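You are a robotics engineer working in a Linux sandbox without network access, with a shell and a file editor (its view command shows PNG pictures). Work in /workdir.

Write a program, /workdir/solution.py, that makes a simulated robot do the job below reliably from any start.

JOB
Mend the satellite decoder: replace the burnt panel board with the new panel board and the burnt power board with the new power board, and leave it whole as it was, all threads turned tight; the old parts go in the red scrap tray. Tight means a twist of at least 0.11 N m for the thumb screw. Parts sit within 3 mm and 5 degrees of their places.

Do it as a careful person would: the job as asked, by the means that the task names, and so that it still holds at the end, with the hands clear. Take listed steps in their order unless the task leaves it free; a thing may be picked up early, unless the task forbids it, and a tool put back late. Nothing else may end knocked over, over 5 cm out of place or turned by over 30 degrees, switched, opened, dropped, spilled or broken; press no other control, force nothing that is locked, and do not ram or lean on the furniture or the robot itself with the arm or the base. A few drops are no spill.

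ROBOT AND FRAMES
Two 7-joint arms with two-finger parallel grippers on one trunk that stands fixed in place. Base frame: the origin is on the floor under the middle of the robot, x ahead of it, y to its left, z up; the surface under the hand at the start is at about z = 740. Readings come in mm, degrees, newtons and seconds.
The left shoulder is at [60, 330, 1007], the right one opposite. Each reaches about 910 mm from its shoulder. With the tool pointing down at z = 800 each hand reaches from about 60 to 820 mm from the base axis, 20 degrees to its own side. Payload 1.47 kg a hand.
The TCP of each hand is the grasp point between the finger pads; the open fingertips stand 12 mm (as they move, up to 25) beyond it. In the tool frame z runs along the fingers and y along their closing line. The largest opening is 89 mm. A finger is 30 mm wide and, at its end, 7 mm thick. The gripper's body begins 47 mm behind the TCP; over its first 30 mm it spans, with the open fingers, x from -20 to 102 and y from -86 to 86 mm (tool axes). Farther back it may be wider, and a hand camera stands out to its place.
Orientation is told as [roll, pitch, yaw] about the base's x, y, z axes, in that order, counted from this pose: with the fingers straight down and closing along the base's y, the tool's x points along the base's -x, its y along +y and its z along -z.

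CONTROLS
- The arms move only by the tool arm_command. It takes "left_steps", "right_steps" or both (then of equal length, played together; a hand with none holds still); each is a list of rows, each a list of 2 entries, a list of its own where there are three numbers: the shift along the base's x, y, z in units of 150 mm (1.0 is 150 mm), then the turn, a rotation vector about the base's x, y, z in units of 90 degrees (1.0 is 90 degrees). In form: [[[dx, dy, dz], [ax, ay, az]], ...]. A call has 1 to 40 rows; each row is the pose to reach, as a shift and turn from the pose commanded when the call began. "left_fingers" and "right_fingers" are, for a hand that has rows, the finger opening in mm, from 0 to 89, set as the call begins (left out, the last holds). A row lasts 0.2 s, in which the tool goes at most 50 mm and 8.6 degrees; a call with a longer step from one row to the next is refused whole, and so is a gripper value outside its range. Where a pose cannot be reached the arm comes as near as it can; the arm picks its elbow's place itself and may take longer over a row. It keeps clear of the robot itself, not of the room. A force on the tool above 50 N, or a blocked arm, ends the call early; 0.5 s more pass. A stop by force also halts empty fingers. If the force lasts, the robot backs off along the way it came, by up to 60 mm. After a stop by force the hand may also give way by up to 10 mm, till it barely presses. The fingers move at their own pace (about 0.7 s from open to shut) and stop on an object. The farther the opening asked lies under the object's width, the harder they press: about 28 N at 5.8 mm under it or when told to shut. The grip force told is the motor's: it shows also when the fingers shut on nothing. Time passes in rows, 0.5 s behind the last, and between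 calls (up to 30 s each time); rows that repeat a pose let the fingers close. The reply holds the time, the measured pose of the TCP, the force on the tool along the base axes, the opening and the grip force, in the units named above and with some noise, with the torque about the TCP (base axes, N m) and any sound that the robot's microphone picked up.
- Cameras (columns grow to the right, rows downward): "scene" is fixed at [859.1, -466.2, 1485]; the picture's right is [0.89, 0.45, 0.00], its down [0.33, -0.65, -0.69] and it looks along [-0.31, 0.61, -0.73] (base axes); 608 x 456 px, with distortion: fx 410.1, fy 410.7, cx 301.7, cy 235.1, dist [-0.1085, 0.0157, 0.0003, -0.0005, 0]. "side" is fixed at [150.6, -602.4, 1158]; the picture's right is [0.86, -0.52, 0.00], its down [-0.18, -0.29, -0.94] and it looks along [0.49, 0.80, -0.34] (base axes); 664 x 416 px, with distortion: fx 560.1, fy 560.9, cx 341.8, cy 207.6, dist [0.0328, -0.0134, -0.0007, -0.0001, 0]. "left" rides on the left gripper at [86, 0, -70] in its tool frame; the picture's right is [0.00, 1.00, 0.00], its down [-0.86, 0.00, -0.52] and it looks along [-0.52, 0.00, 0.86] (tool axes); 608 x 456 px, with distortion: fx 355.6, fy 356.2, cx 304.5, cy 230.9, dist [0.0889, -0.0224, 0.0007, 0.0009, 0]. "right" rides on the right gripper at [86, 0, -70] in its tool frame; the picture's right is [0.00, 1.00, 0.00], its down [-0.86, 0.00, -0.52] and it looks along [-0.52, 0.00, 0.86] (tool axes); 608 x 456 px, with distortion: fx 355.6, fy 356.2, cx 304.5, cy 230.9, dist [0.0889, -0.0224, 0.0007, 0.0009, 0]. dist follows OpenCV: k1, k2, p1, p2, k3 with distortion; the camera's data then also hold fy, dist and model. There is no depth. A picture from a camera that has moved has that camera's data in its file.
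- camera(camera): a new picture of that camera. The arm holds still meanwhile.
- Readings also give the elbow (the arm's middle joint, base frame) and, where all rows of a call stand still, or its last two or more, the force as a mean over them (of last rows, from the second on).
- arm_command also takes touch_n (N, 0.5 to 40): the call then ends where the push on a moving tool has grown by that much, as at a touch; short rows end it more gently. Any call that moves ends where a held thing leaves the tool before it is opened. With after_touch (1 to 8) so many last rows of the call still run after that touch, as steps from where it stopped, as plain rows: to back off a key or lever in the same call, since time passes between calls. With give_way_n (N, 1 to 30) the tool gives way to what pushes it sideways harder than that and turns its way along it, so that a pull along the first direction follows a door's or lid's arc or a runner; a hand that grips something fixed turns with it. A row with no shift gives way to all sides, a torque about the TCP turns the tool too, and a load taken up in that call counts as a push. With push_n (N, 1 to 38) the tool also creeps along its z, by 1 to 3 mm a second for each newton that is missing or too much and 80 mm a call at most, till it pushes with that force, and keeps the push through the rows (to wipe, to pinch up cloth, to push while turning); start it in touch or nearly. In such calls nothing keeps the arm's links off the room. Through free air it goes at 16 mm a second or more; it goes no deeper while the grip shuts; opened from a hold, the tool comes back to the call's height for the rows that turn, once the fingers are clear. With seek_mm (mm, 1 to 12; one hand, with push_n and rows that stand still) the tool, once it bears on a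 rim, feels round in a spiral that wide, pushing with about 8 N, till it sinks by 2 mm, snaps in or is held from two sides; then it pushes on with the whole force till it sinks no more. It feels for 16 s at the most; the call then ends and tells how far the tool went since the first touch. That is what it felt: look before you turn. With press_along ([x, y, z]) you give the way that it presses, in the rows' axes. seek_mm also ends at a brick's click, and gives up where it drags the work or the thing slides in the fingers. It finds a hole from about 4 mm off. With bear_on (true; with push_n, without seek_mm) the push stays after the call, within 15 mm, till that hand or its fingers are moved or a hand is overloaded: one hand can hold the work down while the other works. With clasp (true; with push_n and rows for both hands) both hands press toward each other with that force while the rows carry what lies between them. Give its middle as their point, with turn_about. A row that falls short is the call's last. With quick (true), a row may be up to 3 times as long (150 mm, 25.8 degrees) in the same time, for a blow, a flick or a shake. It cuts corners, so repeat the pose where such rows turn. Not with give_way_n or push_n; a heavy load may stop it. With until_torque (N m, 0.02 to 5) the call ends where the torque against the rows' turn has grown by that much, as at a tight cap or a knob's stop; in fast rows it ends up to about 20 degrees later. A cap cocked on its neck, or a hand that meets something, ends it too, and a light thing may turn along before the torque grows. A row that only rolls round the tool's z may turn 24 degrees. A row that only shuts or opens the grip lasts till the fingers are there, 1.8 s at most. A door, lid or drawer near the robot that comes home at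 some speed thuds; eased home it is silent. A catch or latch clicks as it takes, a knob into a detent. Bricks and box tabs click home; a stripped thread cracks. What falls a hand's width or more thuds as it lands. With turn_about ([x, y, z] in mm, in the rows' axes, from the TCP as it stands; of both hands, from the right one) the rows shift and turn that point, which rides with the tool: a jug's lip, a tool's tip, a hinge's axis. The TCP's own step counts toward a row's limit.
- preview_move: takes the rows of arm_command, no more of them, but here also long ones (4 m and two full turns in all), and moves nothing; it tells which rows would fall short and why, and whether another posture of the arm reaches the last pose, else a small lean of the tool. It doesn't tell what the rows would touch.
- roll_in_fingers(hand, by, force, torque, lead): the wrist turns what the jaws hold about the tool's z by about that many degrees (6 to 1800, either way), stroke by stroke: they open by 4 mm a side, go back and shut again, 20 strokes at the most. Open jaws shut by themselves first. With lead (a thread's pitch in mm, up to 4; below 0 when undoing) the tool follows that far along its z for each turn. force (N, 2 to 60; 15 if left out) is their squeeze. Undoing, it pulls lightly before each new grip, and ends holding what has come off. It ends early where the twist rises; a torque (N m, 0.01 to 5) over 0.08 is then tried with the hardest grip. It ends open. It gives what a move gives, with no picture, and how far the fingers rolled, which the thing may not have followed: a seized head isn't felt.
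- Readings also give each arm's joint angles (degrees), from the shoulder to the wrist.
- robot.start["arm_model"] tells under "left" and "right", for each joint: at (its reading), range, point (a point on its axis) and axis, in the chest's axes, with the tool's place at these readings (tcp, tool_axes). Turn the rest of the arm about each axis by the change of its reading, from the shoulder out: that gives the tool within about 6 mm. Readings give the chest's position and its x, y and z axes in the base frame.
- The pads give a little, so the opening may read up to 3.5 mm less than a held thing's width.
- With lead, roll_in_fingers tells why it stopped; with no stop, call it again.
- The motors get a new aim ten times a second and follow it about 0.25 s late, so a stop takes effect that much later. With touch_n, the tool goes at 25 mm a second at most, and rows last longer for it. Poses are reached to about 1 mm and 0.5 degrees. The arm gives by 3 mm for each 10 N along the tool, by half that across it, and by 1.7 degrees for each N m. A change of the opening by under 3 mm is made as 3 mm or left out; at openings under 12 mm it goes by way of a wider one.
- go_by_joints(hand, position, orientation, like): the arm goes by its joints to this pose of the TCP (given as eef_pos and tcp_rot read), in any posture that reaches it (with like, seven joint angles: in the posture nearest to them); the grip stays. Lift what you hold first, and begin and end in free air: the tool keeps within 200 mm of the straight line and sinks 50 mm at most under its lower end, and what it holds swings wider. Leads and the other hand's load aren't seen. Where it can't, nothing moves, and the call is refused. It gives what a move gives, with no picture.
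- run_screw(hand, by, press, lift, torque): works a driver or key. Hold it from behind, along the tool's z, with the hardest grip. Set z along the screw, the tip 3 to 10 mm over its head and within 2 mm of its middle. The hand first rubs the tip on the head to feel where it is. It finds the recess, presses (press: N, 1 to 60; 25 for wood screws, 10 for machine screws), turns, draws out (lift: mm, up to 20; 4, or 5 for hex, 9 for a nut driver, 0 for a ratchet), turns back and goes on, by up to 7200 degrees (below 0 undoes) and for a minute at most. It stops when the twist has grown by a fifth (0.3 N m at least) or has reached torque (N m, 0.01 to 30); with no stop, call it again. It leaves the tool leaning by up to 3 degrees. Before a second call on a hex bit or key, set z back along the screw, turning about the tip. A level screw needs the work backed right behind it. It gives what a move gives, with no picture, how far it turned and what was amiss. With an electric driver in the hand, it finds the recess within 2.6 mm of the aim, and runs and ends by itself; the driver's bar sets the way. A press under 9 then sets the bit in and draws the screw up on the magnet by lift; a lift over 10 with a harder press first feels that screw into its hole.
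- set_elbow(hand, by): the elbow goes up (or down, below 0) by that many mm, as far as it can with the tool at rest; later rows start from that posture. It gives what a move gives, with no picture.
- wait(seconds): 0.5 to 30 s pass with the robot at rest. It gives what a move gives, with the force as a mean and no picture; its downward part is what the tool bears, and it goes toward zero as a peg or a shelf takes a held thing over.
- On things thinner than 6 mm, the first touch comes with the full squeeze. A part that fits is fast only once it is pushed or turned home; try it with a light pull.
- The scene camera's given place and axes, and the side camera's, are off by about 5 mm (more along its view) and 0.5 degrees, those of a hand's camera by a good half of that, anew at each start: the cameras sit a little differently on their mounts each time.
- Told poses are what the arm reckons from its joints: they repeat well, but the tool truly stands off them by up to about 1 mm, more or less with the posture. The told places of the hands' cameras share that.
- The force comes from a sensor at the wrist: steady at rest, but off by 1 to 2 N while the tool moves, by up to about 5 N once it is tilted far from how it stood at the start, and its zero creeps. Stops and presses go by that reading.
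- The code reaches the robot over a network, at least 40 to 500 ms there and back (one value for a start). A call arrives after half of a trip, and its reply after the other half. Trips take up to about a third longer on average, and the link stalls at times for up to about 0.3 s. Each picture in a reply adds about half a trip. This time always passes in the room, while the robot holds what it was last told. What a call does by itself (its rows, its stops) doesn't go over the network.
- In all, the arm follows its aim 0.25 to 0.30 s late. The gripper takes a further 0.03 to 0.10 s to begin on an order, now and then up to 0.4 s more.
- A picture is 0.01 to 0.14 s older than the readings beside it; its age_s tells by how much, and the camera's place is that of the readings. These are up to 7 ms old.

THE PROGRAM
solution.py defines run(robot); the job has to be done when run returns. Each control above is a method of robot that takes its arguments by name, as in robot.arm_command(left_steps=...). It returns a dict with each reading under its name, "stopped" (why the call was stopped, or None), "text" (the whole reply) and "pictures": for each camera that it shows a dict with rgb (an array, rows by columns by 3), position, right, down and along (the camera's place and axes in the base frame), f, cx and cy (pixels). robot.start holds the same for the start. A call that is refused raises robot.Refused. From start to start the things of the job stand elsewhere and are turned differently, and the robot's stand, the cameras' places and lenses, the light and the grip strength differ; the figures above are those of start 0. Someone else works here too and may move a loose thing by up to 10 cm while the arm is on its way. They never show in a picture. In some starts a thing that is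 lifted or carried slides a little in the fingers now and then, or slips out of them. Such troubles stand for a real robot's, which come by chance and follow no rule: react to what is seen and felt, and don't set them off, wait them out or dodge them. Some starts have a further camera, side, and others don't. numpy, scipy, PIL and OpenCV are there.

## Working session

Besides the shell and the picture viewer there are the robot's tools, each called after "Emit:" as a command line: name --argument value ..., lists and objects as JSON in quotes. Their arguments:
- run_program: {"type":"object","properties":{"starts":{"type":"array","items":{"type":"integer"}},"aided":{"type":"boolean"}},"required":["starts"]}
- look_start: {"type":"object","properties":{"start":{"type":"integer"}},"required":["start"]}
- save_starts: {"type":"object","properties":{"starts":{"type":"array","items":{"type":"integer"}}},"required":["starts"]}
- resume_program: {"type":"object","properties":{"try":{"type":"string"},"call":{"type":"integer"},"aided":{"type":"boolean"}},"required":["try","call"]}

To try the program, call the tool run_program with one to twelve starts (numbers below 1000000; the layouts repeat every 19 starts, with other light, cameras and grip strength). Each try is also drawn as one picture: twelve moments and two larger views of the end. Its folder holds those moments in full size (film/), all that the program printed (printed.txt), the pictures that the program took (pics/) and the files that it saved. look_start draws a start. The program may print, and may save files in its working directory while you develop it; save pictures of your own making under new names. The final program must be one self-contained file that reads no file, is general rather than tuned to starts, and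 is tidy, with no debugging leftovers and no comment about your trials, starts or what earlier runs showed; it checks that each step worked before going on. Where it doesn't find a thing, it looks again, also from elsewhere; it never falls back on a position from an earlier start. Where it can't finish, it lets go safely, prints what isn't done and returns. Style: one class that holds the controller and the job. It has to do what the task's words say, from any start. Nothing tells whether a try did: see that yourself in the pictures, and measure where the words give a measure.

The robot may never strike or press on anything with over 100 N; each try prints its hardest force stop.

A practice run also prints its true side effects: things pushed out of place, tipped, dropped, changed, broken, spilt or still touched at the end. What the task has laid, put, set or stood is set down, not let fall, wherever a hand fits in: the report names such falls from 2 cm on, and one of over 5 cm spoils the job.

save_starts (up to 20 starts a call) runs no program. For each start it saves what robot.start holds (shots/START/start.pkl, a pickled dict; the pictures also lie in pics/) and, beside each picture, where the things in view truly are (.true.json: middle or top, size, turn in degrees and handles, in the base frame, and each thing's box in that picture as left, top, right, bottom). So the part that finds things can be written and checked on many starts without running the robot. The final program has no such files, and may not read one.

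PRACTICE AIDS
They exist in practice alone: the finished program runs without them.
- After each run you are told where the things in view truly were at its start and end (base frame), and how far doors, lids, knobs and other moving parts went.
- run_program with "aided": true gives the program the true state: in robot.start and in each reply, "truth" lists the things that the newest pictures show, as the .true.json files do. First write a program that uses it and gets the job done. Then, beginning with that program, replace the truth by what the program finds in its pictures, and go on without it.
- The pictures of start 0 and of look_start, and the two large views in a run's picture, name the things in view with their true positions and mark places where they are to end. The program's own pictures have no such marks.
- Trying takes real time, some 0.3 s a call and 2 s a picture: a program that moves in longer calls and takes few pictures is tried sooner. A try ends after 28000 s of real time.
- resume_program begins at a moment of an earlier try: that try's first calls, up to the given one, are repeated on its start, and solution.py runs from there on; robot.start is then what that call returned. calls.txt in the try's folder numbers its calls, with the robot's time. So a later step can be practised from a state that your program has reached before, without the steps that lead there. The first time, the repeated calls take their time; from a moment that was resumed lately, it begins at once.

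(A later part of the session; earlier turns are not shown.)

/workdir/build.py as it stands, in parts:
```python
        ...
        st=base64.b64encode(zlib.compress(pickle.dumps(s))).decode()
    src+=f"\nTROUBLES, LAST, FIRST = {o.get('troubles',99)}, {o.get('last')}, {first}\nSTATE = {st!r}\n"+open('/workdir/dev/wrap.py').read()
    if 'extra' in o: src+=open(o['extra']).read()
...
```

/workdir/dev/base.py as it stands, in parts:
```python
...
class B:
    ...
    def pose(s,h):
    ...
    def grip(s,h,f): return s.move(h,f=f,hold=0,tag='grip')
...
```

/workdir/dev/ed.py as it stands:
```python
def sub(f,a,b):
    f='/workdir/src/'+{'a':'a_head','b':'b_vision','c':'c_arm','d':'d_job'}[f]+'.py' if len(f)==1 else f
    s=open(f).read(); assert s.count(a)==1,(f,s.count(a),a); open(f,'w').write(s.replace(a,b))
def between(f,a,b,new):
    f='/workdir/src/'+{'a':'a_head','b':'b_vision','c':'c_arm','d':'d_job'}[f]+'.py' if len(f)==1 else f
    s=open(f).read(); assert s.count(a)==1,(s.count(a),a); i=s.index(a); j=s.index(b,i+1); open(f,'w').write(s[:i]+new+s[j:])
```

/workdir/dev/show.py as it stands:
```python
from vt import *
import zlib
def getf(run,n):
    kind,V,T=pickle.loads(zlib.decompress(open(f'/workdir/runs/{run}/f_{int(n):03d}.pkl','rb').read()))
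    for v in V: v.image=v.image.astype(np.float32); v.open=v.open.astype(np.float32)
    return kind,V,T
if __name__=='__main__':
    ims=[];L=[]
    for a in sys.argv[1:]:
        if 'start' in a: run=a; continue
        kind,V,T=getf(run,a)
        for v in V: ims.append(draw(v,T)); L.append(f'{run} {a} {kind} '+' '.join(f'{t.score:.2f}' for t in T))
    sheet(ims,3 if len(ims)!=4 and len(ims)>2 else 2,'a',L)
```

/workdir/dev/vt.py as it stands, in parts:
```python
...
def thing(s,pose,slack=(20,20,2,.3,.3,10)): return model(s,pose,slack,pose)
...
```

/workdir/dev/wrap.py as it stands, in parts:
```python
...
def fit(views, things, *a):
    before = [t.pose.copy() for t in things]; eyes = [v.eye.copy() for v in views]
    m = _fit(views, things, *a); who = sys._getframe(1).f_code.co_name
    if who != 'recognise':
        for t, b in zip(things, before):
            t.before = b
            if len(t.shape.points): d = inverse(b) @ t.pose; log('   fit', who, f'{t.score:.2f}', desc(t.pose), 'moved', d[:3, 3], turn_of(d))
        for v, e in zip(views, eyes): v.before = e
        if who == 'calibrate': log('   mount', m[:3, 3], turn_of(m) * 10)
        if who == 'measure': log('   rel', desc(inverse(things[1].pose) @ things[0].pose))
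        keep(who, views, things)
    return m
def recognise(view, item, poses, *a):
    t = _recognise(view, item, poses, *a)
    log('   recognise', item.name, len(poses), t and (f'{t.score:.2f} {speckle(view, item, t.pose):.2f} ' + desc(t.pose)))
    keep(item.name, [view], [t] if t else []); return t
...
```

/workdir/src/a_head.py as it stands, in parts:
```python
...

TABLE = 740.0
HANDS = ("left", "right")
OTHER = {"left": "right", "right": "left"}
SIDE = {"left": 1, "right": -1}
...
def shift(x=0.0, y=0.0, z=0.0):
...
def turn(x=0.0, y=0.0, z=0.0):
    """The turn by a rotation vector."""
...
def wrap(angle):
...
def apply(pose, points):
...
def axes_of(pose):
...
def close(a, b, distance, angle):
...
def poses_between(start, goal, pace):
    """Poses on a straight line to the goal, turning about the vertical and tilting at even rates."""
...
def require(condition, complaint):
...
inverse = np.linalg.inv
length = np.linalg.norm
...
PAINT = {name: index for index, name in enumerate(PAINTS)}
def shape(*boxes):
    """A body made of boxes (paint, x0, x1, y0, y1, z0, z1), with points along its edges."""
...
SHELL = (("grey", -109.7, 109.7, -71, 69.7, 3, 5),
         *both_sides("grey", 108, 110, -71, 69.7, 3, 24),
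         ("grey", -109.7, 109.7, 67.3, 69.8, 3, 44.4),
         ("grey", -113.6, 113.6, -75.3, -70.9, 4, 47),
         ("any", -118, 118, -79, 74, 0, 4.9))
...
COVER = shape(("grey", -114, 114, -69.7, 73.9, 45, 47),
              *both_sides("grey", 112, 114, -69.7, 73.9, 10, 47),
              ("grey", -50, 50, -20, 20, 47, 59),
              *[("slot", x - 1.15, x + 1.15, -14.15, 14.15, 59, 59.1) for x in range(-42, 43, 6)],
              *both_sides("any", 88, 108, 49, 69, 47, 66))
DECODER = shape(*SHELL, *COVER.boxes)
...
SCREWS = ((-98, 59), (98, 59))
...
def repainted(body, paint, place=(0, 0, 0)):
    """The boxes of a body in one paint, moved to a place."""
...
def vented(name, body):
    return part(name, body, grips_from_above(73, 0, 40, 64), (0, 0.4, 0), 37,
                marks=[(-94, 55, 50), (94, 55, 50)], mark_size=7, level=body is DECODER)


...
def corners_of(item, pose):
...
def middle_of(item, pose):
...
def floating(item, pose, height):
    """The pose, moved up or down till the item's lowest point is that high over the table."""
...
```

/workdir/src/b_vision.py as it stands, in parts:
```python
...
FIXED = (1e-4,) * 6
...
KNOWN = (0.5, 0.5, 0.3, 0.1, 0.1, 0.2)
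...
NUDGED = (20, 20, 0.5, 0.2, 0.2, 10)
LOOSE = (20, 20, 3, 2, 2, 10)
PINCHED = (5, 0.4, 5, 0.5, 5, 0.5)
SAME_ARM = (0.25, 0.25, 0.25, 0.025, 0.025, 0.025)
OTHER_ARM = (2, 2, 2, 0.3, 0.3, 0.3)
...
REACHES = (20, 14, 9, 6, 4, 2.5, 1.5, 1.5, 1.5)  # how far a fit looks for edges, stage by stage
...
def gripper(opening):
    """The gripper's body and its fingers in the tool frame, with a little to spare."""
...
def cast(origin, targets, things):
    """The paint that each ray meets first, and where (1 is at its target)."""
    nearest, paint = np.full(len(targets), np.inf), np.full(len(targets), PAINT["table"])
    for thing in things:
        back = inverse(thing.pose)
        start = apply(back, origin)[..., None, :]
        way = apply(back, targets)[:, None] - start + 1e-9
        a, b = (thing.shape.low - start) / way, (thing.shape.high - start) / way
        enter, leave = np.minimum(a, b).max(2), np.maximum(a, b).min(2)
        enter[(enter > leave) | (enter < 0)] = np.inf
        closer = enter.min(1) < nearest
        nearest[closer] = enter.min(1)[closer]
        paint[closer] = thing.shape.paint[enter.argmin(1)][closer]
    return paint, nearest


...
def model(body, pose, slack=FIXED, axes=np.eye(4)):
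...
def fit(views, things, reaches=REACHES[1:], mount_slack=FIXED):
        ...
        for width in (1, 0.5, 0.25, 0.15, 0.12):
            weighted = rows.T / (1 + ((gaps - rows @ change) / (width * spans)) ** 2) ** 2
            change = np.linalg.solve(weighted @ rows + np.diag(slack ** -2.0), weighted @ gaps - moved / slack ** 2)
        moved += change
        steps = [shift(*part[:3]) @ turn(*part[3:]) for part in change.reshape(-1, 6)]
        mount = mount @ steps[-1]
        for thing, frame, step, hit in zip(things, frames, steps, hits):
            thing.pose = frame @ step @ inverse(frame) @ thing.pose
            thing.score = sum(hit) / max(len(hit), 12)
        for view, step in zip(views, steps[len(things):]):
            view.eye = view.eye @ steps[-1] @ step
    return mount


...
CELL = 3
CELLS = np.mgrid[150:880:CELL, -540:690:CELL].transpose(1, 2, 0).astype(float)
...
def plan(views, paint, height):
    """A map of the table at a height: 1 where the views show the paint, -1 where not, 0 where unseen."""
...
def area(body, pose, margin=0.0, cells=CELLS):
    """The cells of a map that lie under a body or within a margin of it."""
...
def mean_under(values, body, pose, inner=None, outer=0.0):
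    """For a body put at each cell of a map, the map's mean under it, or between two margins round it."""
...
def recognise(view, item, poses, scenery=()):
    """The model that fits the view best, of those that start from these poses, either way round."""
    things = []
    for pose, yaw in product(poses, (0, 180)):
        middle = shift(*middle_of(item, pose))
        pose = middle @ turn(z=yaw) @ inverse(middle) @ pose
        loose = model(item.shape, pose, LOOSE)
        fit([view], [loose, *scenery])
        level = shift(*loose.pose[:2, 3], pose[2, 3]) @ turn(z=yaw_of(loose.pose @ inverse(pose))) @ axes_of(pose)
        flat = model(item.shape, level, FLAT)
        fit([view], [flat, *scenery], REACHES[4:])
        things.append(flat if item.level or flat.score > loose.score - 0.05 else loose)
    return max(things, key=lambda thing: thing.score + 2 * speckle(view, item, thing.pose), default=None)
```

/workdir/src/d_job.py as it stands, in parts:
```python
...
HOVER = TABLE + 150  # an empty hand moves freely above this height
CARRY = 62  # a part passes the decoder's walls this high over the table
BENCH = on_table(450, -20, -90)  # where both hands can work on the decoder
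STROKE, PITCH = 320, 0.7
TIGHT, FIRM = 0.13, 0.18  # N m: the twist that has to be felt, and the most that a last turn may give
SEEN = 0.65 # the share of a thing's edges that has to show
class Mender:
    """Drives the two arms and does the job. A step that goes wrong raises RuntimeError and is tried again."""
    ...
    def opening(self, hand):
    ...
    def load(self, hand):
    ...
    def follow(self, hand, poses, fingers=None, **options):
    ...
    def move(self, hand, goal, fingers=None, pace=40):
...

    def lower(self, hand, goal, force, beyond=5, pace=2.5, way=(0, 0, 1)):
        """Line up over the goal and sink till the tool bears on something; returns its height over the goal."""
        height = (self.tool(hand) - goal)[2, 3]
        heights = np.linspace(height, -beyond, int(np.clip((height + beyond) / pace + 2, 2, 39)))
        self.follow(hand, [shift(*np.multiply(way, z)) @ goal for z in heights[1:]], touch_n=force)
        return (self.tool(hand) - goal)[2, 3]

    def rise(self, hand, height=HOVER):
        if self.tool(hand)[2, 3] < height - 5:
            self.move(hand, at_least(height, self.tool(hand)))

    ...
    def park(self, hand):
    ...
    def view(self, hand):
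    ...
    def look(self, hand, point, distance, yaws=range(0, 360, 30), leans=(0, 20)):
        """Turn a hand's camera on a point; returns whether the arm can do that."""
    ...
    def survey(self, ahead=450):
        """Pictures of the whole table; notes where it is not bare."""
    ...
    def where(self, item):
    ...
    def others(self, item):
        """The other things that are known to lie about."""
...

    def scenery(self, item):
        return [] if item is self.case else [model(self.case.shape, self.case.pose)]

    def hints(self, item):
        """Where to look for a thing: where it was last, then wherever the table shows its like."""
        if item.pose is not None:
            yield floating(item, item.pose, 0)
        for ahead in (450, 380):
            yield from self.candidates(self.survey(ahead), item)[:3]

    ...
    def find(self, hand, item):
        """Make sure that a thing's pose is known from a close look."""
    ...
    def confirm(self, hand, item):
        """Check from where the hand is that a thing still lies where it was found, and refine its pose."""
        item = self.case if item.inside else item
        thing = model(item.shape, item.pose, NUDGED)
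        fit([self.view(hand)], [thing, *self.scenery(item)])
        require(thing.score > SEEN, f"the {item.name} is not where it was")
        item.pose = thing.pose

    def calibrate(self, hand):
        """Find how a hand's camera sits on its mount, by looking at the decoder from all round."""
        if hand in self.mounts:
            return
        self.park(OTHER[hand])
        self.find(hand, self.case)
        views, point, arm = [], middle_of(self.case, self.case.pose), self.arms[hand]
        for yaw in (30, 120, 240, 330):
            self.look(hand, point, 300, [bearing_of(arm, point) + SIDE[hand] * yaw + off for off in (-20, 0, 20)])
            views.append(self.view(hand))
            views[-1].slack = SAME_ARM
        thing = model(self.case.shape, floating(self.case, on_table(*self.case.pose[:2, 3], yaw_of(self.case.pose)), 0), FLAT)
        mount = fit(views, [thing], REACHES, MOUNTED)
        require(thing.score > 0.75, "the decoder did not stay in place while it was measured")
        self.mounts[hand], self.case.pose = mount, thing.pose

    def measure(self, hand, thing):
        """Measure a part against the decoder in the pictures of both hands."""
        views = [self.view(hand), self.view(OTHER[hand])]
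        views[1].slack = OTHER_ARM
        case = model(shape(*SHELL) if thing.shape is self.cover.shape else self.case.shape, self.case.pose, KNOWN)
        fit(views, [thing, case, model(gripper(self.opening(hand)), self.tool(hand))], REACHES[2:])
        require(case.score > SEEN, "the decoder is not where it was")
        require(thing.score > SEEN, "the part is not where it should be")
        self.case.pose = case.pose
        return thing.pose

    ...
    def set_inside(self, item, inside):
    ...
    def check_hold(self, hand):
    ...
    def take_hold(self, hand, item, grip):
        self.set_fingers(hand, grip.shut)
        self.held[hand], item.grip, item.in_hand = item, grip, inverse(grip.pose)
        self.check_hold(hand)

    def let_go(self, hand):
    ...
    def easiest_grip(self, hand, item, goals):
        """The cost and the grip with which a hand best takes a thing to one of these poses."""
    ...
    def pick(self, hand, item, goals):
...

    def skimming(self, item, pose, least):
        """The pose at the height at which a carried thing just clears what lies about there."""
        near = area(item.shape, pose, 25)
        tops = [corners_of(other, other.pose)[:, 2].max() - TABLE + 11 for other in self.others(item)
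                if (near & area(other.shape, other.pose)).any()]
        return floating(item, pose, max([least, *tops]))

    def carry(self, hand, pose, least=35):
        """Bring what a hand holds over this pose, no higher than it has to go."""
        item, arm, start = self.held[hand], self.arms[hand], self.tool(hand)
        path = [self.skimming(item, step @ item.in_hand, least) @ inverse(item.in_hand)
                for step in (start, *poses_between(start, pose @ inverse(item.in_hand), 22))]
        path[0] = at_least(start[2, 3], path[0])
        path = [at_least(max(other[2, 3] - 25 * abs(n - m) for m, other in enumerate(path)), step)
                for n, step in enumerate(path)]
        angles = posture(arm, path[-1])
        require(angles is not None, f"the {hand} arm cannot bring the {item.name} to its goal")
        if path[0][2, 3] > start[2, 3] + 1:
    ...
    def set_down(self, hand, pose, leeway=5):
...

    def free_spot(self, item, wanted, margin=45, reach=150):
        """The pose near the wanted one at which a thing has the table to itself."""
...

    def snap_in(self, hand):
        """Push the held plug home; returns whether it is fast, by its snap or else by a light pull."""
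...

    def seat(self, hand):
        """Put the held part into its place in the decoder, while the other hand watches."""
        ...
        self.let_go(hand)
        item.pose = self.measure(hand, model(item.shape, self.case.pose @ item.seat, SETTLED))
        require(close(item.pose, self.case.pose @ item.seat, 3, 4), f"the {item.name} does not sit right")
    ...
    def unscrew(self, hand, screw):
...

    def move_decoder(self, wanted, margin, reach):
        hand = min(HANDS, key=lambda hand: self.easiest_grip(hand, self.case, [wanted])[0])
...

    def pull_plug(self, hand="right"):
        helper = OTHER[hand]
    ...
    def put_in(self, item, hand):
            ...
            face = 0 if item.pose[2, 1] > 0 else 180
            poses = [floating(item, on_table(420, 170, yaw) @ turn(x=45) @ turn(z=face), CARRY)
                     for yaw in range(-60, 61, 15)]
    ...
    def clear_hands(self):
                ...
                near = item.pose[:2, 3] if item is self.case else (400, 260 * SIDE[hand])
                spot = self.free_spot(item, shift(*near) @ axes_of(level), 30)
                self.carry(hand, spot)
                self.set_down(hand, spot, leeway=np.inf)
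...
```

```bash
cd /workdir/dev && python show.py 026_start12 226 228 241 026_start22 285 026_start21 $(../dev/lg 026_start21 200 330 | grep -A12 "put the cover back" >/dev/null; ls ../runs/026_start21/f_2[45]*.pkl | sed -n 2p | grep -o '[0-9]*.pkl' | cut -d. -f1)
```

```text
Traceback (most recent call last):
  File "/workdir/dev/show.py", line 11, in <module>
    kind,V,T=getf(run,a)
             ~~~~^^^^^^^
  File "/workdir/dev/show.py", line 4, in getf
    kind,V,T=pickle.loads(zlib.decompress(open(f'/workdir/runs/{run}/f_{int(n):03d}.pkl','rb').read()))
                                          ~~~~^^^^^^^^^^^^^^^^^^^^^^^^^^^^^^^^^^^^^^^^^^^^^^^^
FileNotFoundError: [Errno 2] No such file or directory: '/workdir/runs/026_start12/f_241.pkl'
```

```bash
cd /workdir/dev && ls ../runs/026_start12/f_2[2-5]* | xargs -n1 basename | tr '\n' ' '; python show.py 026_start12 226 228 026_start22 285
```

```text
f_226.pkl f_228.pkl f_233.pkl f_235.pkl f_240.pkl f_242.pkl f_252.pkl f_254.pkl 
```

View /workdir/v/a.png

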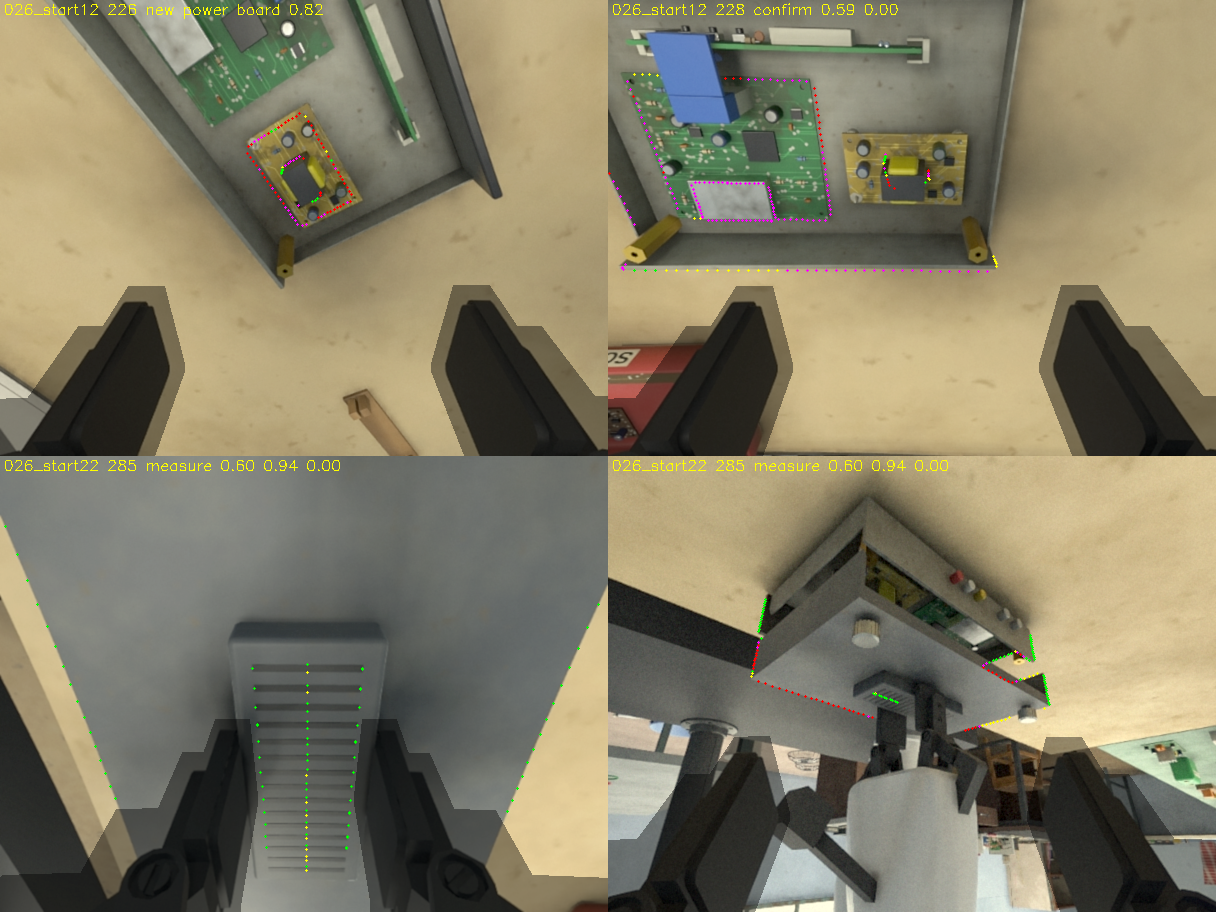

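```bash
cd /workdir && cat > /tmp/e7.py <<'E'
import sys; sys.path.insert(0,'/workdir/dev')
from ed import *
sub('a','TABLE = 740.0\n','TABLE = 740.0\nTABLE_EDGE = 230  # the table is sure to reach this near to the robot\n')
sub('b','''    nearest, paint = np.full(len(targets), np.inf), np.full(len(targets), PAINT["table"])
''','''    ahead, _, up = (targets - origin).T
    on_the_table = origin[0] + ahead * (origin[2] - TABLE) / np.maximum(-up, 1e-6) > TABLE_EDGE
    nearest, paint = np.full(len(targets), np.inf), np.where(on_the_table, PAINT["table"], PAINT["any"])
''')
sub('b','max(len(hit), 12)','max(len(hit), 16)')
sub('a','(0, 0.4, 0), 37,','(0, 0.8, 0), 7,')
sub('d','''CARRY = 62  # a part passes the decoder's walls this high over the table
''','')
sub('d','turn(z=face), CARRY)','turn(z=face), 62)')
sub('d','STROKE, PITCH','BEHIND = 175  # how far the cover is drawn back to come free of the decoder\nSTROKE, PITCH')
between('d','    def lower(self','    def rise','''    def lower(self, hand, goal, force, beyond=5, pace=2.5):
        """Line up over the goal and sink till the tool bears on something; returns its height over the goal."""
        height = (self.tool(hand) - goal)[2, 3]
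        heights = np.linspace(height, -beyond, int(np.clip((height + beyond) / pace + 2, 2, 39)))
        self.follow(hand, [shift(z=z) @ goal for z in heights[1:]], touch_n=force)
        return (self.tool(hand) - goal)[2, 3]

''')
between('d','    def scenery(self','    def hints','''    def scenery(self, item):
        """Models of the large things against which an item may be seen."""
        return [model(other.shape, other.pose) for other in self.others(item) if other.shape.paint[0] == PAINT["grey"]]

''')
between('b','def recognise(','    for pose, yaw in product','''def perched(view, item, pose, scenery):
    """A pose on the table, or those higher up that look the same where something else stands there."""
    middle = middle_of(item, pose)
    if cast(middle + (0, 0, 100), middle[None], scenery)[1] == np.inf:
        return [pose]
    ray = view.eye[:3, 3] - middle
    return [shift(*ray * height / ray[2]) @ pose for height in (0, 8, 16, 28, 40)]


def recognise(view, item, poses, scenery=()):
    """The model that fits the view best, of those that start from these poses, either way round."""
    things, poses = [], [higher for pose in poses for higher in perched(view, item, pose, scenery)]
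''')
sub('d','''        thing = model(item.shape, item.pose, NUDGED)
        fit([self.view(hand)], [thing, *self.scenery(item)])
''','''        view, thing = self.view(hand), model(item.shape, item.pose, LOOSE)
        if not item.level:
            fit([view, item.view], [thing, *self.scenery(item)], REACHES[2:])
        thing.slack = NUDGED
        fit([view], [thing, *self.scenery(item)])
''')
between('d','    def measure(self','    # ----','''    def measure(self, hand, item, thing):
        """Measure a part against the decoder in the pictures of both hands."""
        views = [self.view(hand), self.view(OTHER[hand])]
        views[1].slack = OTHER_ARM
        case = model(shape(*SHELL) if item is self.cover else self.case.shape, self.case.pose, KNOWN)
        scenery = [] if item is self.cover else self.scenery(self.case)
        fit(views, [thing, case, model(gripper(self.opening(hand)), self.tool(hand)), *scenery], REACHES[2:])
        require(case.score > SEEN, "the decoder is not where it was")
        require(thing.score > SEEN, f"the {item.name} is not where it should be")
        self.case.pose, item.pose = case.pose, thing.pose

    def measure_held(self, hand):
        item, tool = self.held[hand], self.tool(hand)
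        self.measure(hand, item, model(item.shape, tool @ item.in_hand, PINCHED, tool))
        item.in_hand = inverse(tool) @ item.pose

''')
sub('d','''        self.held[hand], item.grip, item.in_hand = item, grip, inverse(grip.pose)
''','''        x, _, z = (inverse(self.tool(hand)) @ self.where(item) @ grip.pose)[:3, 3]
        self.held[hand], item.grip, item.in_hand = item, grip, shift(x, 0, z) @ inverse(grip.pose)
''')
between('d','    def skimming(self','    def carry','''    def skimming(self, item, pose, least, margin=25):
        """The pose at the height at which a carried thing just clears what lies about there."""
        near = area(item.shape, pose, margin)
        tops = [corners_of(other, other.pose)[:, 2].max() - TABLE + 9 for other in self.others(item)
                if (near & area(other.shape, other.pose)).any()]
        return floating(item, pose, max([least, *tops]))

''')
sub('d','def carry(self, hand, pose, least=35):','def carry(self, hand, pose):')
sub('d','''        path = [self.skimming(item, step @ item.in_hand, least) @ inverse(item.in_hand)
                for step in (start, *poses_between(start, pose @ inverse(item.in_hand), 22))]
''','''        pace = max(length((pose - item.pose)[:3, 3]) / 20, 8)
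        path = [self.skimming(item, step @ item.in_hand, pace) @ inverse(item.in_hand)
                for step in (start, *poses_between(start, pose @ inverse(item.in_hand), pace))]
''')
sub('d','def skimming(self, item, pose, least, margin=25):','def skimming(self, item, pose, margin):')
sub('d','max([least, *tops])','max([CLEAR, *tops])')
sub('d','BENCH = on_table','CLEAR = 26  # a carried thing passes over small things at this height above the table\nBENCH = on_table')
between('d','    def free_spot(self','    def snap_in','''    def slide_cover(self, hand, back):
        """Move the held cover along the decoder, low enough that a fall would not throw its screws out."""
        behind = self.skimming(self.cover, self.case.pose @ shift(y=BEHIND), 8)
        self.move(hand, behind @ shift(y=back - BEHIND) @ inverse(self.cover.in_hand), pace=12)
        self.check_hold(hand)

    def free_spot(self, item, wanted, margin=45, reach=150, room=None):
        """The pose near the wanted one at which a thing, and any room that it needs, has the table to itself."""
        taken = self.clutter & ~area(DECODER, self.home, 15) & ~area(DECODER, self.case.pose, 15)
        for other in self.others(item):
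            taken |= area(other.shape, other.pose)
        away = length(CELLS - wanted[:2, 3], axis=2)
        cost = away + sum(weight * mean_under(taken, body, axes_of(wanted), outer=rim) for weight, body, rim in
                          ((10000, item.shape, 0), (4000, item.shape, margin), (6000, room or item.shape, margin / 3)))
        cell = np.unravel_index(np.where(away < reach, cost, np.inf).argmin(), away.shape)
        return floating(item, wanted if away[cell] < CELL else shift(*CELLS[cell] - wanted[:2, 3]) @ wanted, 0)

''')
between('d','    def seat(self','            self.check_hold(hand)\n            if (height','''    def line_up(self, hand):
        """Bring the held part over its place in the decoder, and the other hand's camera to where it sees that."""
        item, watcher = self.held[hand], OTHER[hand]
        if item is self.cover:
            self.carry(hand, self.case.pose @ shift(y=BEHIND))
            self.look(watcher, apply(self.case.pose, (-100, 60, 30)), 350, [-45, -60], [22])
            for back in (BEHIND - 15, BEHIND - 55, 3):
                self.measure_held(hand)
                self.slide_cover(hand, back)
        else:
            self.carry(hand, self.case.pose @ item.seat)
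            self.look(watcher, apply(self.case.pose @ item.seat, (0, 0, 20)), 350,
                      [180 + SIDE[watcher] * yaw for yaw in (45, 60)], [33])
            self.measure_held(hand)

    def seat(self, hand):
        """Put the held part into its place in the decoder, while the other hand watches."""
        item = self.held[hand]
        self.line_up(hand)
        for aside in ((0, 0), (0, 0), (0.8, 0.8), (-0.8, 0.8), (0.8, -0.8), (-0.8, -0.8)):
            self.move(hand, self.case.pose @ shift(z=item.entry + 7) @ item.seat @ inverse(item.in_hand), pace=15)
            self.measure_held(hand)
            height = self.lower(hand, self.case.pose @ shift(*aside) @ item.seat @ inverse(item.in_hand), 3.5)
''')
sub('d','item.pose = self.measure(hand, model(','self.measure(hand, item, model(')
between('d','    def move_decoder(self','    def pull_plug','''    def move_decoder(self, wanted, *leeway):
        hand = min(HANDS, key=lambda hand: self.easiest_grip(hand, self.case, [wanted])[0])
        self.calibrate(hand)
        self.find(hand, self.case)
        if self.home is None:
            self.home = self.case.pose
        goal = self.free_spot(self.case, wanted, *leeway)
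        self.pick(hand, self.case, [goal])
        self.carry(hand, goal)
        self.set_down(hand, goal)
        self.find(hand, self.case)
        require(close(self.case.pose, goal, 8, 5), "the decoder does not stand where it was put")

    def fetch_decoder(self):
        self.move_decoder(BENCH, 45, 150, shape(*DECODER.boxes, *repainted(COVER, "any", (0, BEHIND, 0))))

    def return_decoder(self):
        self.survey()
        self.move_decoder(self.home, 0, 40)

    def cover_spot(self):
        return self.free_spot(self.cover, self.case.pose @ shift(y=BEHIND), 10, 400)

    def take_cover_off(self, hand="right"):
        self.park(OTHER[hand])
        for screw in SCREWS:
            if self.strokes_left[screw]:
                self.unscrew(hand, screw)
        self.find(hand, self.cover)
        self.pick(hand, self.cover, [self.cover_spot()])
        if self.cover.inside:
            start = self.tool(hand)
            self.move(hand, shift(z=8) @ start, pace=3)
            if self.load(hand) > 3.8:
                self.lower(hand, start, 8)
                self.strokes_left = dict.fromkeys(SCREWS, 3)
                raise RuntimeError("a screw still holds the cover")
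            self.set_inside(self.cover, False)
            for back in (2, BEHIND):
                self.slide_cover(hand, back)
        self.carry(hand, self.cover_spot())
        self.set_down(hand, self.cover_spot())
        self.case.view = None

''')
sub('d','''                spot = self.free_spot(item, shift(*near) @ axes_of(level), 30)
''','''                spot = self.cover_spot() if item is self.cover else self.free_spot(item, shift(*near) @ axes_of(level), 30)
''')
sub('/workdir/dev/wrap.py',"if len(t.shape.points): d =","if t.slack is not FIXED: d =")
E
python /tmp/e7.py; cat > dev/t23.py <<'E'
from vt import *
exec(open('/workdir/src/d_job.py').read())
M=pickle.load(open('maps.pkl','rb')); arm_of=lambda *a:None; ims=[]
for s,(cl,T) in M.items():
    m=Mender(SimpleNamespace(start=None)); m.clutter=cl; m.case.pose=m.home=T['dec']; m.tray.pose=T['tr']; m.new_panel.pose=T['pa']; m.new_power.pose=T['pw']
    m.move_decoder=lambda w,*a: setattr(m.case,'pose',m.free_spot(m.case,w,*a)); m.fetch_decoder(); m.set_inside(m.cover,False); c=m.cover_spot()
    print(s,m.case.pose[:2,3],(inverse(m.case.pose)@c)[:2,3],round(m.skimming(m.cover,m.case.pose@shift(y=BEHIND),8)[2,3]-730))
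E
cd dev; python t23.py
```

```text
0 [369.  42.] [-12. 159.] 37
1 [450. -20.] [  0. 175.] 26
2 [450. -24.] [  6. 174.] 26
3 [396. -93.] [ -0. 175.] 26
4 [450.  24.] [  0. 175.] 26
5 [450. -20.] [  0. 175.] 26
6 [444. -30.] [  0. 175.] 26
7 [450. -20.] [  0. 175.] 26
8 [432.  21.] [ -3. 174.] 26
9 [450. -20.] [  0. 175.] 26
10 [450. -20.] [  0. 175.] 26
11 [450.  24.] [  0. 175.] 26
12 [450.  24.] [  0. 175.] 26
13 [450.  27.] [  0. 175.] 26
14 [450. -20.] [  1. 159.] 26
15 [450. -20.] [247.  39.] 26
16 [447. -21.] [  0. 175.] 26
17 [450. -20.] [  0. 175.] 26
18 [450. -20.] [  1. 171.] 26
```

```bash
cd /workdir && cat > /tmp/e8.py <<'E'
import sys; sys.path.insert(0,'/workdir/dev')
from ed import *
sub('d','step @ item.in_hand, pace) @','step @ item.in_hand, pace + 10) @')
sub('d','''            views[-1].slack = SAME_ARM
''','''            views[-1].slack = SAME_ARM
            self.clutter &= plan(views[-1:], "table", 0) <= 0
''')
sub('d','shift(y=BEHIND), 10, 400)','shift(y=BEHIND), 5, 400)')
E
python /tmp/e8.py; python build.py dev troubles=6
```

```text
(no output)
```

Emit:
run_program --starts '[12,19,20,22,25,34,33,27]' --aided true

```text
start 12: the program ran to its end; ended at 336 s after 143 calls; force stops 0; side effects: sat panel is still touched; picture: runs/027_start12/film.png
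truly, at the start (base frame, mm): decoder base middle [656.0, 67.0, 763.0], turned -81.0 degrees; new power board middle [724.0, 311.0, 752.0], turned -109.0 degrees; new panel board middle [630.0, 520.0, 744.0], turned 80.0 degrees; vented cover middle [657.0, 67.0, 774.0], turned -81.0 degrees; thumb screw middle [698.0, 173.0, 789.0], turned -81.0 degrees; thumb screw middle [728.0, -21.0, 789.0], turned -81.0 degrees; red scrap tray top [700.0, -210.0, 744.0], turned -90.0 degrees
truly, at the end (base frame, mm): decoder base middle [451.0, 18.0, 763.0], turned -90.0 degrees; new power board middle [724.0, 311.0, 752.0], turned -109.0 degrees; new panel board middle [630.0, 520.0, 744.0], turned 80.0 degrees; vented cover middle [628.0, 18.0, 764.0], turned -90.0 degrees; link plug middle [473.0, -241.0, 745.0], turned -89.0 degrees; thumb screw middle [684.0, 117.0, 779.0], turned -63.0 degrees; thumb screw middle [684.0, -79.0, 779.0], turned -54.0 degrees; burnt panel board middle [653.0, -190.0, 748.0], turned -90.0 degrees; burnt power board middle [467.0, 73.0, 766.0], turned -90.0 degrees; red scrap tray top [700.0, -210.0, 744.0], turned -90.0 degrees; control board middle [440.0, -595.0, 756.0], turned -90.0 degrees
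^
  File "solution.py", line 1231, in mend
    if self.attempt(*step):
       ~~~~~~~~~~~~^^^^^^^
  File "solution.py", line 1313, in attempt
    ok = super().attempt(name, action, *a[1:])
  File "solution.py", line 1221, in attempt
    action(*arguments)
    ~~~~~~^^^^^^^^^^^^
  File "solution.py", line 1311, in action
    try: a[0](*b)
         ~~~~^^^^
  File "solution.py", line 1177, in put_in
    self.hand_over(hand, poses)
    ~~~~~~~~~~~~~~^^^^^^^^^^^^^
  File "solution.py", line 997, in hand_over
    taker, pose @ top.pose, self.case.pose @ item.seat @ top.pose)), CARRY)
                                                                     ^^^^^
NameError: name 'CARRY' is not defined

clock 335.7 calls 143

start 19: the program ran to its end; ended at 403 s after 172 calls; force stops 0; side effects: none; picture: runs/027_start19/film.png
truly, at the start (base frame, mm): decoder base middle [670.0, 196.0, 763.0], turned -86.0 degrees; new power board middle [433.0, 212.0, 752.0], turned 124.0 degrees; new panel board middle [549.0, 444.0, 744.0], turned 152.0 degrees; vented cover middle [670.0, 196.0, 774.0], turned -86.0 degrees; thumb screw middle [721.0, 297.0, 789.0], turned -86.0 degrees; thumb screw middle [733.0, 101.0, 789.0], turned -86.0 degrees; red scrap tray top [653.0, -124.0, 744.0], turned -168.0 degrees; scrap tray middle [653.0, -124.0, 754.0], turned -168.0 degrees
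truly, at the end (base frame, mm): decoder base middle [398.0, 53.0, 763.0], turned -89.0 degrees; new power board middle [433.0, 212.0, 752.0], turned 124.0 degrees; new panel board middle [549.0, 444.0, 744.0], turned 152.0 degrees; vented cover middle [572.0, 64.0, 774.0], turned -90.0 degrees; link plug middle [364.0, 12.0, 773.0], turned -89.0 degrees; thumb screw middle [627.0, 160.0, 797.0], turned -55.0 degrees; thumb screw middle [629.0, -35.0, 781.0], turned -56.0 degrees; burnt panel board middle [347.0, 52.0, 765.0], turned -89.0 degrees; burnt power board middle [413.0, 108.0, 766.0], turned -89.0 degrees; red scrap tray top [653.0, -124.0, 744.0], turned -168.0 degrees
Trying to take the cover off: the cover has come down on something
Trying to take the cover off: the cover has come down on something
Trying to take the cover off: the cover has come down on something
Trying to take the cover off: the cover has come down on something
Trying to take the cover off: the cover has come down on something
Not done: take the cover off; pull the link plug; put the burnt panel board in the tray; fit the new panel board; put the link plug back; put the burnt power board in the tray; fit the new power board; put the cover back; tighten thumb screw 1; tighten thumb screw 2; put the decoder back where it stood; draw the hands clear
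clock 402.4 calls 172

start 20: the program ran to its end; ended at 373 s after 155 calls; force stops 0; side effects: sat panel is still touched; picture: runs/027_start20/film.png
truly, at the start (base frame, mm): decoder base middle [468.0, 36.0, 763.0], turned -84.0 degrees; new power board middle [624.0, 410.0, 752.0], turned -3.0 degrees; new panel board middle [628.0, 250.0, 744.0], turned -86.0 degrees; vented cover middle [468.0, 36.0, 774.0], turned -84.0 degrees; thumb screw middle [514.0, 139.0, 789.0], turned -84.0 degrees; thumb screw middle [535.0, -55.0, 789.0], turned -84.0 degrees; red scrap tray top [650.0, -260.0, 744.0], turned -90.0 degrees
truly, at the end (base frame, mm): decoder base middle [450.0, -23.0, 763.0], turned -90.0 degrees; new power board middle [624.0, 410.0, 752.0], turned -3.0 degrees; new panel board middle [628.0, 250.0, 744.0], turned -85.0 degrees; vented cover middle [625.0, -22.0, 764.0], turned -90.0 degrees; link plug middle [474.0, -241.0, 745.0], turned -90.0 degrees; thumb screw middle [682.0, 76.0, 779.0], turned -54.0 degrees; thumb screw middle [683.0, -119.0, 779.0], turned -49.0 degrees; burnt panel board middle [601.0, -242.0, 748.0], turned -91.0 degrees; red scrap tray top [650.0, -260.0, 744.0], turned -90.0 degrees; decoder leaflet middle [861.0, 67.0, 873.0], turned -91.0 degrees; scrap tray middle [650.0, -260.0, 754.0], turned -90.0 degrees; control board middle [390.0, -645.0, 756.0], turned -90.0 degrees
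Trying to take the cover off: stopped in row 5 (right hand): the held thing left the tool; the commanded pose is now the measured one
^
  File "solution.py", line 1231, in mend
    if self.attempt(*step):
       ~~~~~~~~~~~~^^^^^^^
  File "solution.py", line 1313, in attempt
    ok = super().attempt(name, action, *a[1:])
  File "solution.py", line 1221, in attempt
    action(*arguments)
    ~~~~~~^^^^^^^^^^^^
  File "solution.py", line 1311, in action
    try: a[0](*b)
         ~~~~^^^^
  File "solution.py", line 1177, in put_in
    self.hand_over(hand, poses)
    ~~~~~~~~~~~~~~^^^^^^^^^^^^^
  File "solution.py", line 997, in hand_over
    taker, pose @ top.pose, self.case.pose @ item.seat @ top.pose)), CARRY)
                                                                     ^^^^^
NameError: name 'CARRY' is not defined

clock 372.7 calls 155

start 22: the program ran to its end; ended at 377 s after 155 calls; force stops 0; side effects: sat panel is still touched; picture: runs/027_start22/film.png
truly, at the start (base frame, mm): decoder base middle [556.0, -96.0, 763.0], turned -20.0 degrees; new power board middle [669.0, 104.0, 752.0], turned -152.0 degrees; new panel board middle [554.0, 94.0, 744.0], turned -135.0 degrees; vented cover middle [557.0, -96.0, 774.0], turned -20.0 degrees; thumb screw middle [484.0, -9.0, 789.0], turned -20.0 degrees; thumb screw middle [668.0, -76.0, 789.0], turned -20.0 degrees; red scrap tray top [700.0, -360.0, 744.0], turned -90.0 degrees; scrap tray middle [700.0, -360.0, 754.0], turned -90.0 degrees
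truly, at the end (base frame, mm): decoder base middle [398.0, -91.0, 763.0], turned -90.0 degrees; new power board middle [669.0, 104.0, 752.0], turned -152.0 degrees; new panel board middle [555.0, 93.0, 744.0], turned -135.0 degrees; vented cover middle [574.0, -91.0, 764.0], turned -90.0 degrees; link plug middle [474.0, -269.0, 745.0], turned -90.0 degrees; thumb screw middle [630.0, 8.0, 779.0], turned -55.0 degrees; thumb screw middle [632.0, -188.0, 779.0], turned -49.0 degrees; burnt panel board middle [650.0, -340.0, 748.0], turned -91.0 degrees; burnt power board middle [414.0, -35.0, 766.0], turned -90.0 degrees; red scrap tray top [700.0, -360.0, 744.0], turned -90.0 degrees; decoder leaflet middle [842.0, 67.0, 873.0], turned -89.0 degrees; scrap tray middle [700.0, -360.0, 754.0], turned -90.0 degrees
Trying to take the cover off: stopped in row 5 (right hand): the held thing left the tool; the commanded pose is now the measured one
^
  File "solution.py", line 1231, in mend
    if self.attempt(*step):
       ~~~~~~~~~~~~^^^^^^^
  File "solution.py", line 1313, in attempt
    ok = super().attempt(name, action, *a[1:])
  File "solution.py", line 1221, in attempt
    action(*arguments)
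    ~~~~~~^^^^^^^^^^^^
  File "solution.py", line 1311, in action
    try: a[0](*b)
         ~~~~^^^^
  File "solution.py", line 1177, in put_in
    self.hand_over(hand, poses)
    ~~~~~~~~~~~~~~^^^^^^^^^^^^^
  File "solution.py", line 997, in hand_over
    taker, pose @ top.pose, self.case.pose @ item.seat @ top.pose)), CARRY)
                                                                     ^^^^^
NameError: name 'CARRY' is not defined

clock 376.6 calls 155

start 25: the program ran to its end; ended at 392 s after 157 calls; force stops 0; side effects: sat panel is still touched; picture: runs/027_start25/film.png
truly, at the start (base frame, mm): decoder base middle [638.0, -5.0, 763.0], turned -77.0 degrees; new power board middle [419.0, 126.0, 752.0], turned 32.0 degrees; new panel board middle [613.0, 257.0, 744.0], turned 57.0 degrees; vented cover middle [638.0, -5.0, 774.0], turned -77.0 degrees; thumb screw middle [671.0, 104.0, 789.0], turned -77.0 degrees; thumb screw middle [716.0, -87.0, 789.0], turned -77.0 degrees; red scrap tray top [650.0, -260.0, 744.0], turned -90.0 degrees; scrap tray middle [650.0, -260.0, 754.0], turned -90.0 degrees
truly, at the end (base frame, mm): decoder base middle [450.0, -30.0, 763.0], turned -90.0 degrees; new power board middle [419.0, 126.0, 752.0], turned 32.0 degrees; new panel board middle [613.0, 257.0, 744.0], turned 57.0 degrees; vented cover middle [628.0, -29.0, 764.0], turned -89.0 degrees; link plug middle [474.0, -240.0, 745.0], turned -91.0 degrees; thumb screw middle [682.0, 70.0, 779.0], turned -53.0 degrees; thumb screw middle [685.0, -126.0, 779.0], turned -52.0 degrees; burnt panel board middle [604.0, -282.0, 748.0], turned -90.0 degrees; burnt power board middle [467.0, 26.0, 766.0], turned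 -90.0 degrees; red scrap tray top [650.0, -260.0, 744.0], turned -90.0 degrees; decoder leaflet middle [867.0, 88.0, 873.0], turned -92.0 degrees; scrap tray middle [650.0, -260.0, 754.0], turned -90.0 degrees; control board middle [390.0, -645.0, 756.0], turned -90.0 degrees
^
  File "solution.py", line 1231, in mend
    if self.attempt(*step):
       ~~~~~~~~~~~~^^^^^^^
  File "solution.py", line 1313, in attempt
    ok = super().attempt(name, action, *a[1:])
  File "solution.py", line 1221, in attempt
    action(*arguments)
    ~~~~~~^^^^^^^^^^^^
  File "solution.py", line 1311, in action
    try: a[0](*b)
         ~~~~^^^^
  File "solution.py", line 1177, in put_in
    self.hand_over(hand, poses)
    ~~~~~~~~~~~~~~^^^^^^^^^^^^^
  File "solution.py", line 997, in hand_over
    taker, pose @ top.pose, self.case.pose @ item.seat @ top.pose)), CARRY)
                                                                     ^^^^^
NameError: name 'CARRY' is not defined

clock 391.5 calls 157

start 34: the program ran to its end; ended at 346 s after 142 calls; force stops 0; side effects: sat panel is still touched; picture: runs/027_start34/film.png
truly, at the start (base frame, mm): decoder base middle [588.0, 8.0, 763.0], turned -85.0 degrees; new power board middle [644.0, 185.0, 752.0], turned 11.0 degrees; new panel board middle [493.0, 323.0, 748.0], turned -170.0 degrees; vented cover middle [589.0, 9.0, 774.0], turned -85.0 degrees; thumb screw middle [638.0, 111.0, 789.0], turned -85.0 degrees; thumb screw middle [654.0, -85.0, 789.0], turned -85.0 degrees; red scrap tray top [650.0, -260.0, 744.0], turned -90.0 degrees; scrap tray middle [650.0, -260.0, 754.0], turned -90.0 degrees
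truly, at the end (base frame, mm): decoder base middle [450.0, -19.0, 763.0], turned -90.0 degrees; new power board middle [644.0, 185.0, 752.0], turned 11.0 degrees; new panel board middle [493.0, 322.0, 749.0], turned -170.0 degrees; vented cover middle [625.0, -17.0, 764.0], turned -89.0 degrees; link plug middle [475.0, -240.0, 745.0], turned -91.0 degrees; thumb screw middle [680.0, 81.0, 779.0], turned -51.0 degrees; thumb screw middle [682.0, -115.0, 779.0], turned -48.0 degrees; burnt panel board middle [600.0, -241.0, 748.0], turned -91.0 degrees; burnt power board middle [466.0, 37.0, 766.0], turned -90.0 degrees; red scrap tray top [650.0, -260.0, 744.0], turned -90.0 degrees; decoder leaflet middle [855.0, 141.0, 873.0], turned -91.0 degrees; scrap tray middle [650.0, -260.0, 754.0], turned -90.0 degrees; control board middle [390.0, -645.0, 756.0], turned -90.0 degrees
^
  File "solution.py", line 1231, in mend
    if self.attempt(*step):
       ~~~~~~~~~~~~^^^^^^^
  File "solution.py", line 1313, in attempt
    ok = super().attempt(name, action, *a[1:])
  File "solution.py", line 1221, in attempt
    action(*arguments)
    ~~~~~~^^^^^^^^^^^^
  File "solution.py", line 1311, in action
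    try: a[0](*b)
         ~~~~^^^^
  File "solution.py", line 1177, in put_in
    self.hand_over(hand, poses)
    ~~~~~~~~~~~~~~^^^^^^^^^^^^^
  File "solution.py", line 997, in hand_over
    taker, pose @ top.pose, self.case.pose @ item.seat @ top.pose)), CARRY)
                                                                     ^^^^^
NameError: name 'CARRY' is not defined

clock 345.7 calls 142

start 33: the program ran to its end; ended at 336 s after 142 calls; force stops 0; side effects: sat panel is still touched; picture: runs/027_start33/film.png
truly, at the start (base frame, mm): decoder base middle [575.0, 34.0, 763.0], turned -76.0 degrees; new power board middle [506.0, 463.0, 752.0], turned 149.0 degrees; new panel board middle [366.0, 250.0, 744.0], turned 64.0 degrees; vented cover middle [576.0, 34.0, 774.0], turned -76.0 degrees; thumb screw middle [607.0, 143.0, 789.0], turned -76.0 degrees; thumb screw middle [655.0, -47.0, 789.0], turned -76.0 degrees; red scrap tray top [650.0, -260.0, 744.0], turned -90.0 degrees; scrap tray middle [650.0, -260.0, 754.0], turned -90.0 degrees
truly, at the end (base frame, mm): decoder base middle [451.0, -21.0, 763.0], turned -90.0 degrees; new power board middle [506.0, 463.0, 752.0], turned 149.0 degrees; new panel board middle [366.0, 250.0, 744.0], turned 63.0 degrees; vented cover middle [626.0, -20.0, 764.0], turned -90.0 degrees; link plug middle [474.0, -239.0, 745.0], turned -90.0 degrees; thumb screw middle [682.0, 78.0, 779.0], turned -54.0 degrees; thumb screw middle [682.0, -118.0, 779.0], turned -50.0 degrees; burnt panel board middle [603.0, -282.0, 748.0], turned -90.0 degrees; burnt power board middle [467.0, 35.0, 766.0], turned -90.0 degrees; red scrap tray top [650.0, -260.0, 744.0], turned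 -90.0 degrees; scrap tray middle [650.0, -260.0, 754.0], turned -90.0 degrees; control board middle [390.0, -645.0, 756.0], turned -90.0 degrees
^
  File "solution.py", line 1231, in mend
    if self.attempt(*step):
       ~~~~~~~~~~~~^^^^^^^
  File "solution.py", line 1313, in attempt
    ok = super().attempt(name, action, *a[1:])
  File "solution.py", line 1221, in attempt
    action(*arguments)
    ~~~~~~^^^^^^^^^^^^
  File "solution.py", line 1311, in action
    try: a[0](*b)
         ~~~~^^^^
  File "solution.py", line 1177, in put_in
    self.hand_over(hand, poses)
    ~~~~~~~~~~~~~~^^^^^^^^^^^^^
  File "solution.py", line 997, in hand_over
    taker, pose @ top.pose, self.case.pose @ item.seat @ top.pose)), CARRY)
                                                                     ^^^^^
NameError: name 'CARRY' is not defined

clock 336.2 calls 142

start 27: the program ran to its end; ended at 338 s after 143 calls; force stops 0; side effects: sat panel is still touched; picture: runs/027_start27/film.png
truly, at the start (base frame, mm): decoder base middle [621.0, 140.0, 763.0], turned -124.0 degrees; new power board middle [423.0, 183.0, 752.0], turned 113.0 degrees; new panel board middle [679.0, 433.0, 744.0], turned 68.0 degrees; vented cover middle [622.0, 140.0, 774.0], turned -124.0 degrees; thumb screw middle [724.0, 190.0, 789.0], turned -124.0 degrees; thumb screw middle [615.0, 27.0, 789.0], turned -124.0 degrees; red scrap tray top [650.0, -210.0, 744.0], turned -90.0 degrees; scrap tray middle [650.0, -210.0, 754.0], turned -90.0 degrees
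truly, at the end (base frame, mm): decoder base middle [442.0, 19.0, 763.0], turned -90.0 degrees; new power board middle [423.0, 183.0, 752.0], turned 113.0 degrees; new panel board middle [678.0, 434.0, 745.0], turned 69.0 degrees; vented cover middle [617.0, 22.0, 764.0], turned -89.0 degrees; link plug middle [474.0, -240.0, 745.0], turned -90.0 degrees; thumb screw middle [674.0, 121.0, 779.0], turned -52.0 degrees; thumb screw middle [675.0, -75.0, 779.0], turned -51.0 degrees; burnt panel board middle [600.0, -232.0, 748.0], turned -91.0 degrees; burnt power board middle [458.0, 75.0, 766.0], turned -90.0 degrees; red scrap tray top [650.0, -210.0, 744.0], turned -90.0 degrees; decoder leaflet middle [867.0, 114.0, 873.0], turned -91.0 degrees; control board middle [390.0, -595.0, 756.0], turned -90.0 degrees; scrap tray middle [650.0, -210.0, 754.0], turned -90.0 degrees; fence unit panel middle [565.0, -650.0, 766.0], turned -90.0 degrees
^
  File "solution.py", line 1231, in mend
    if self.attempt(*step):
       ~~~~~~~~~~~~^^^^^^^
  File "solution.py", line 1313, in attempt
    ok = super().attempt(name, action, *a[1:])
  File "solution.py", line 1221, in attempt
    action(*arguments)
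    ~~~~~~^^^^^^^^^^^^
  File "solution.py", line 1311, in action
    try: a[0](*b)
         ~~~~^^^^
  File "solution.py", line 1177, in put_in
    self.hand_over(hand, poses)
    ~~~~~~~~~~~~~~^^^^^^^^^^^^^
  File "solution.py", line 997, in hand_over
    taker, pose @ top.pose, self.case.pose @ item.seat @ top.pose)), CARRY)
                                                                     ^^^^^
NameError: name 'CARRY' is not defined

clock 337.9 calls 143
```

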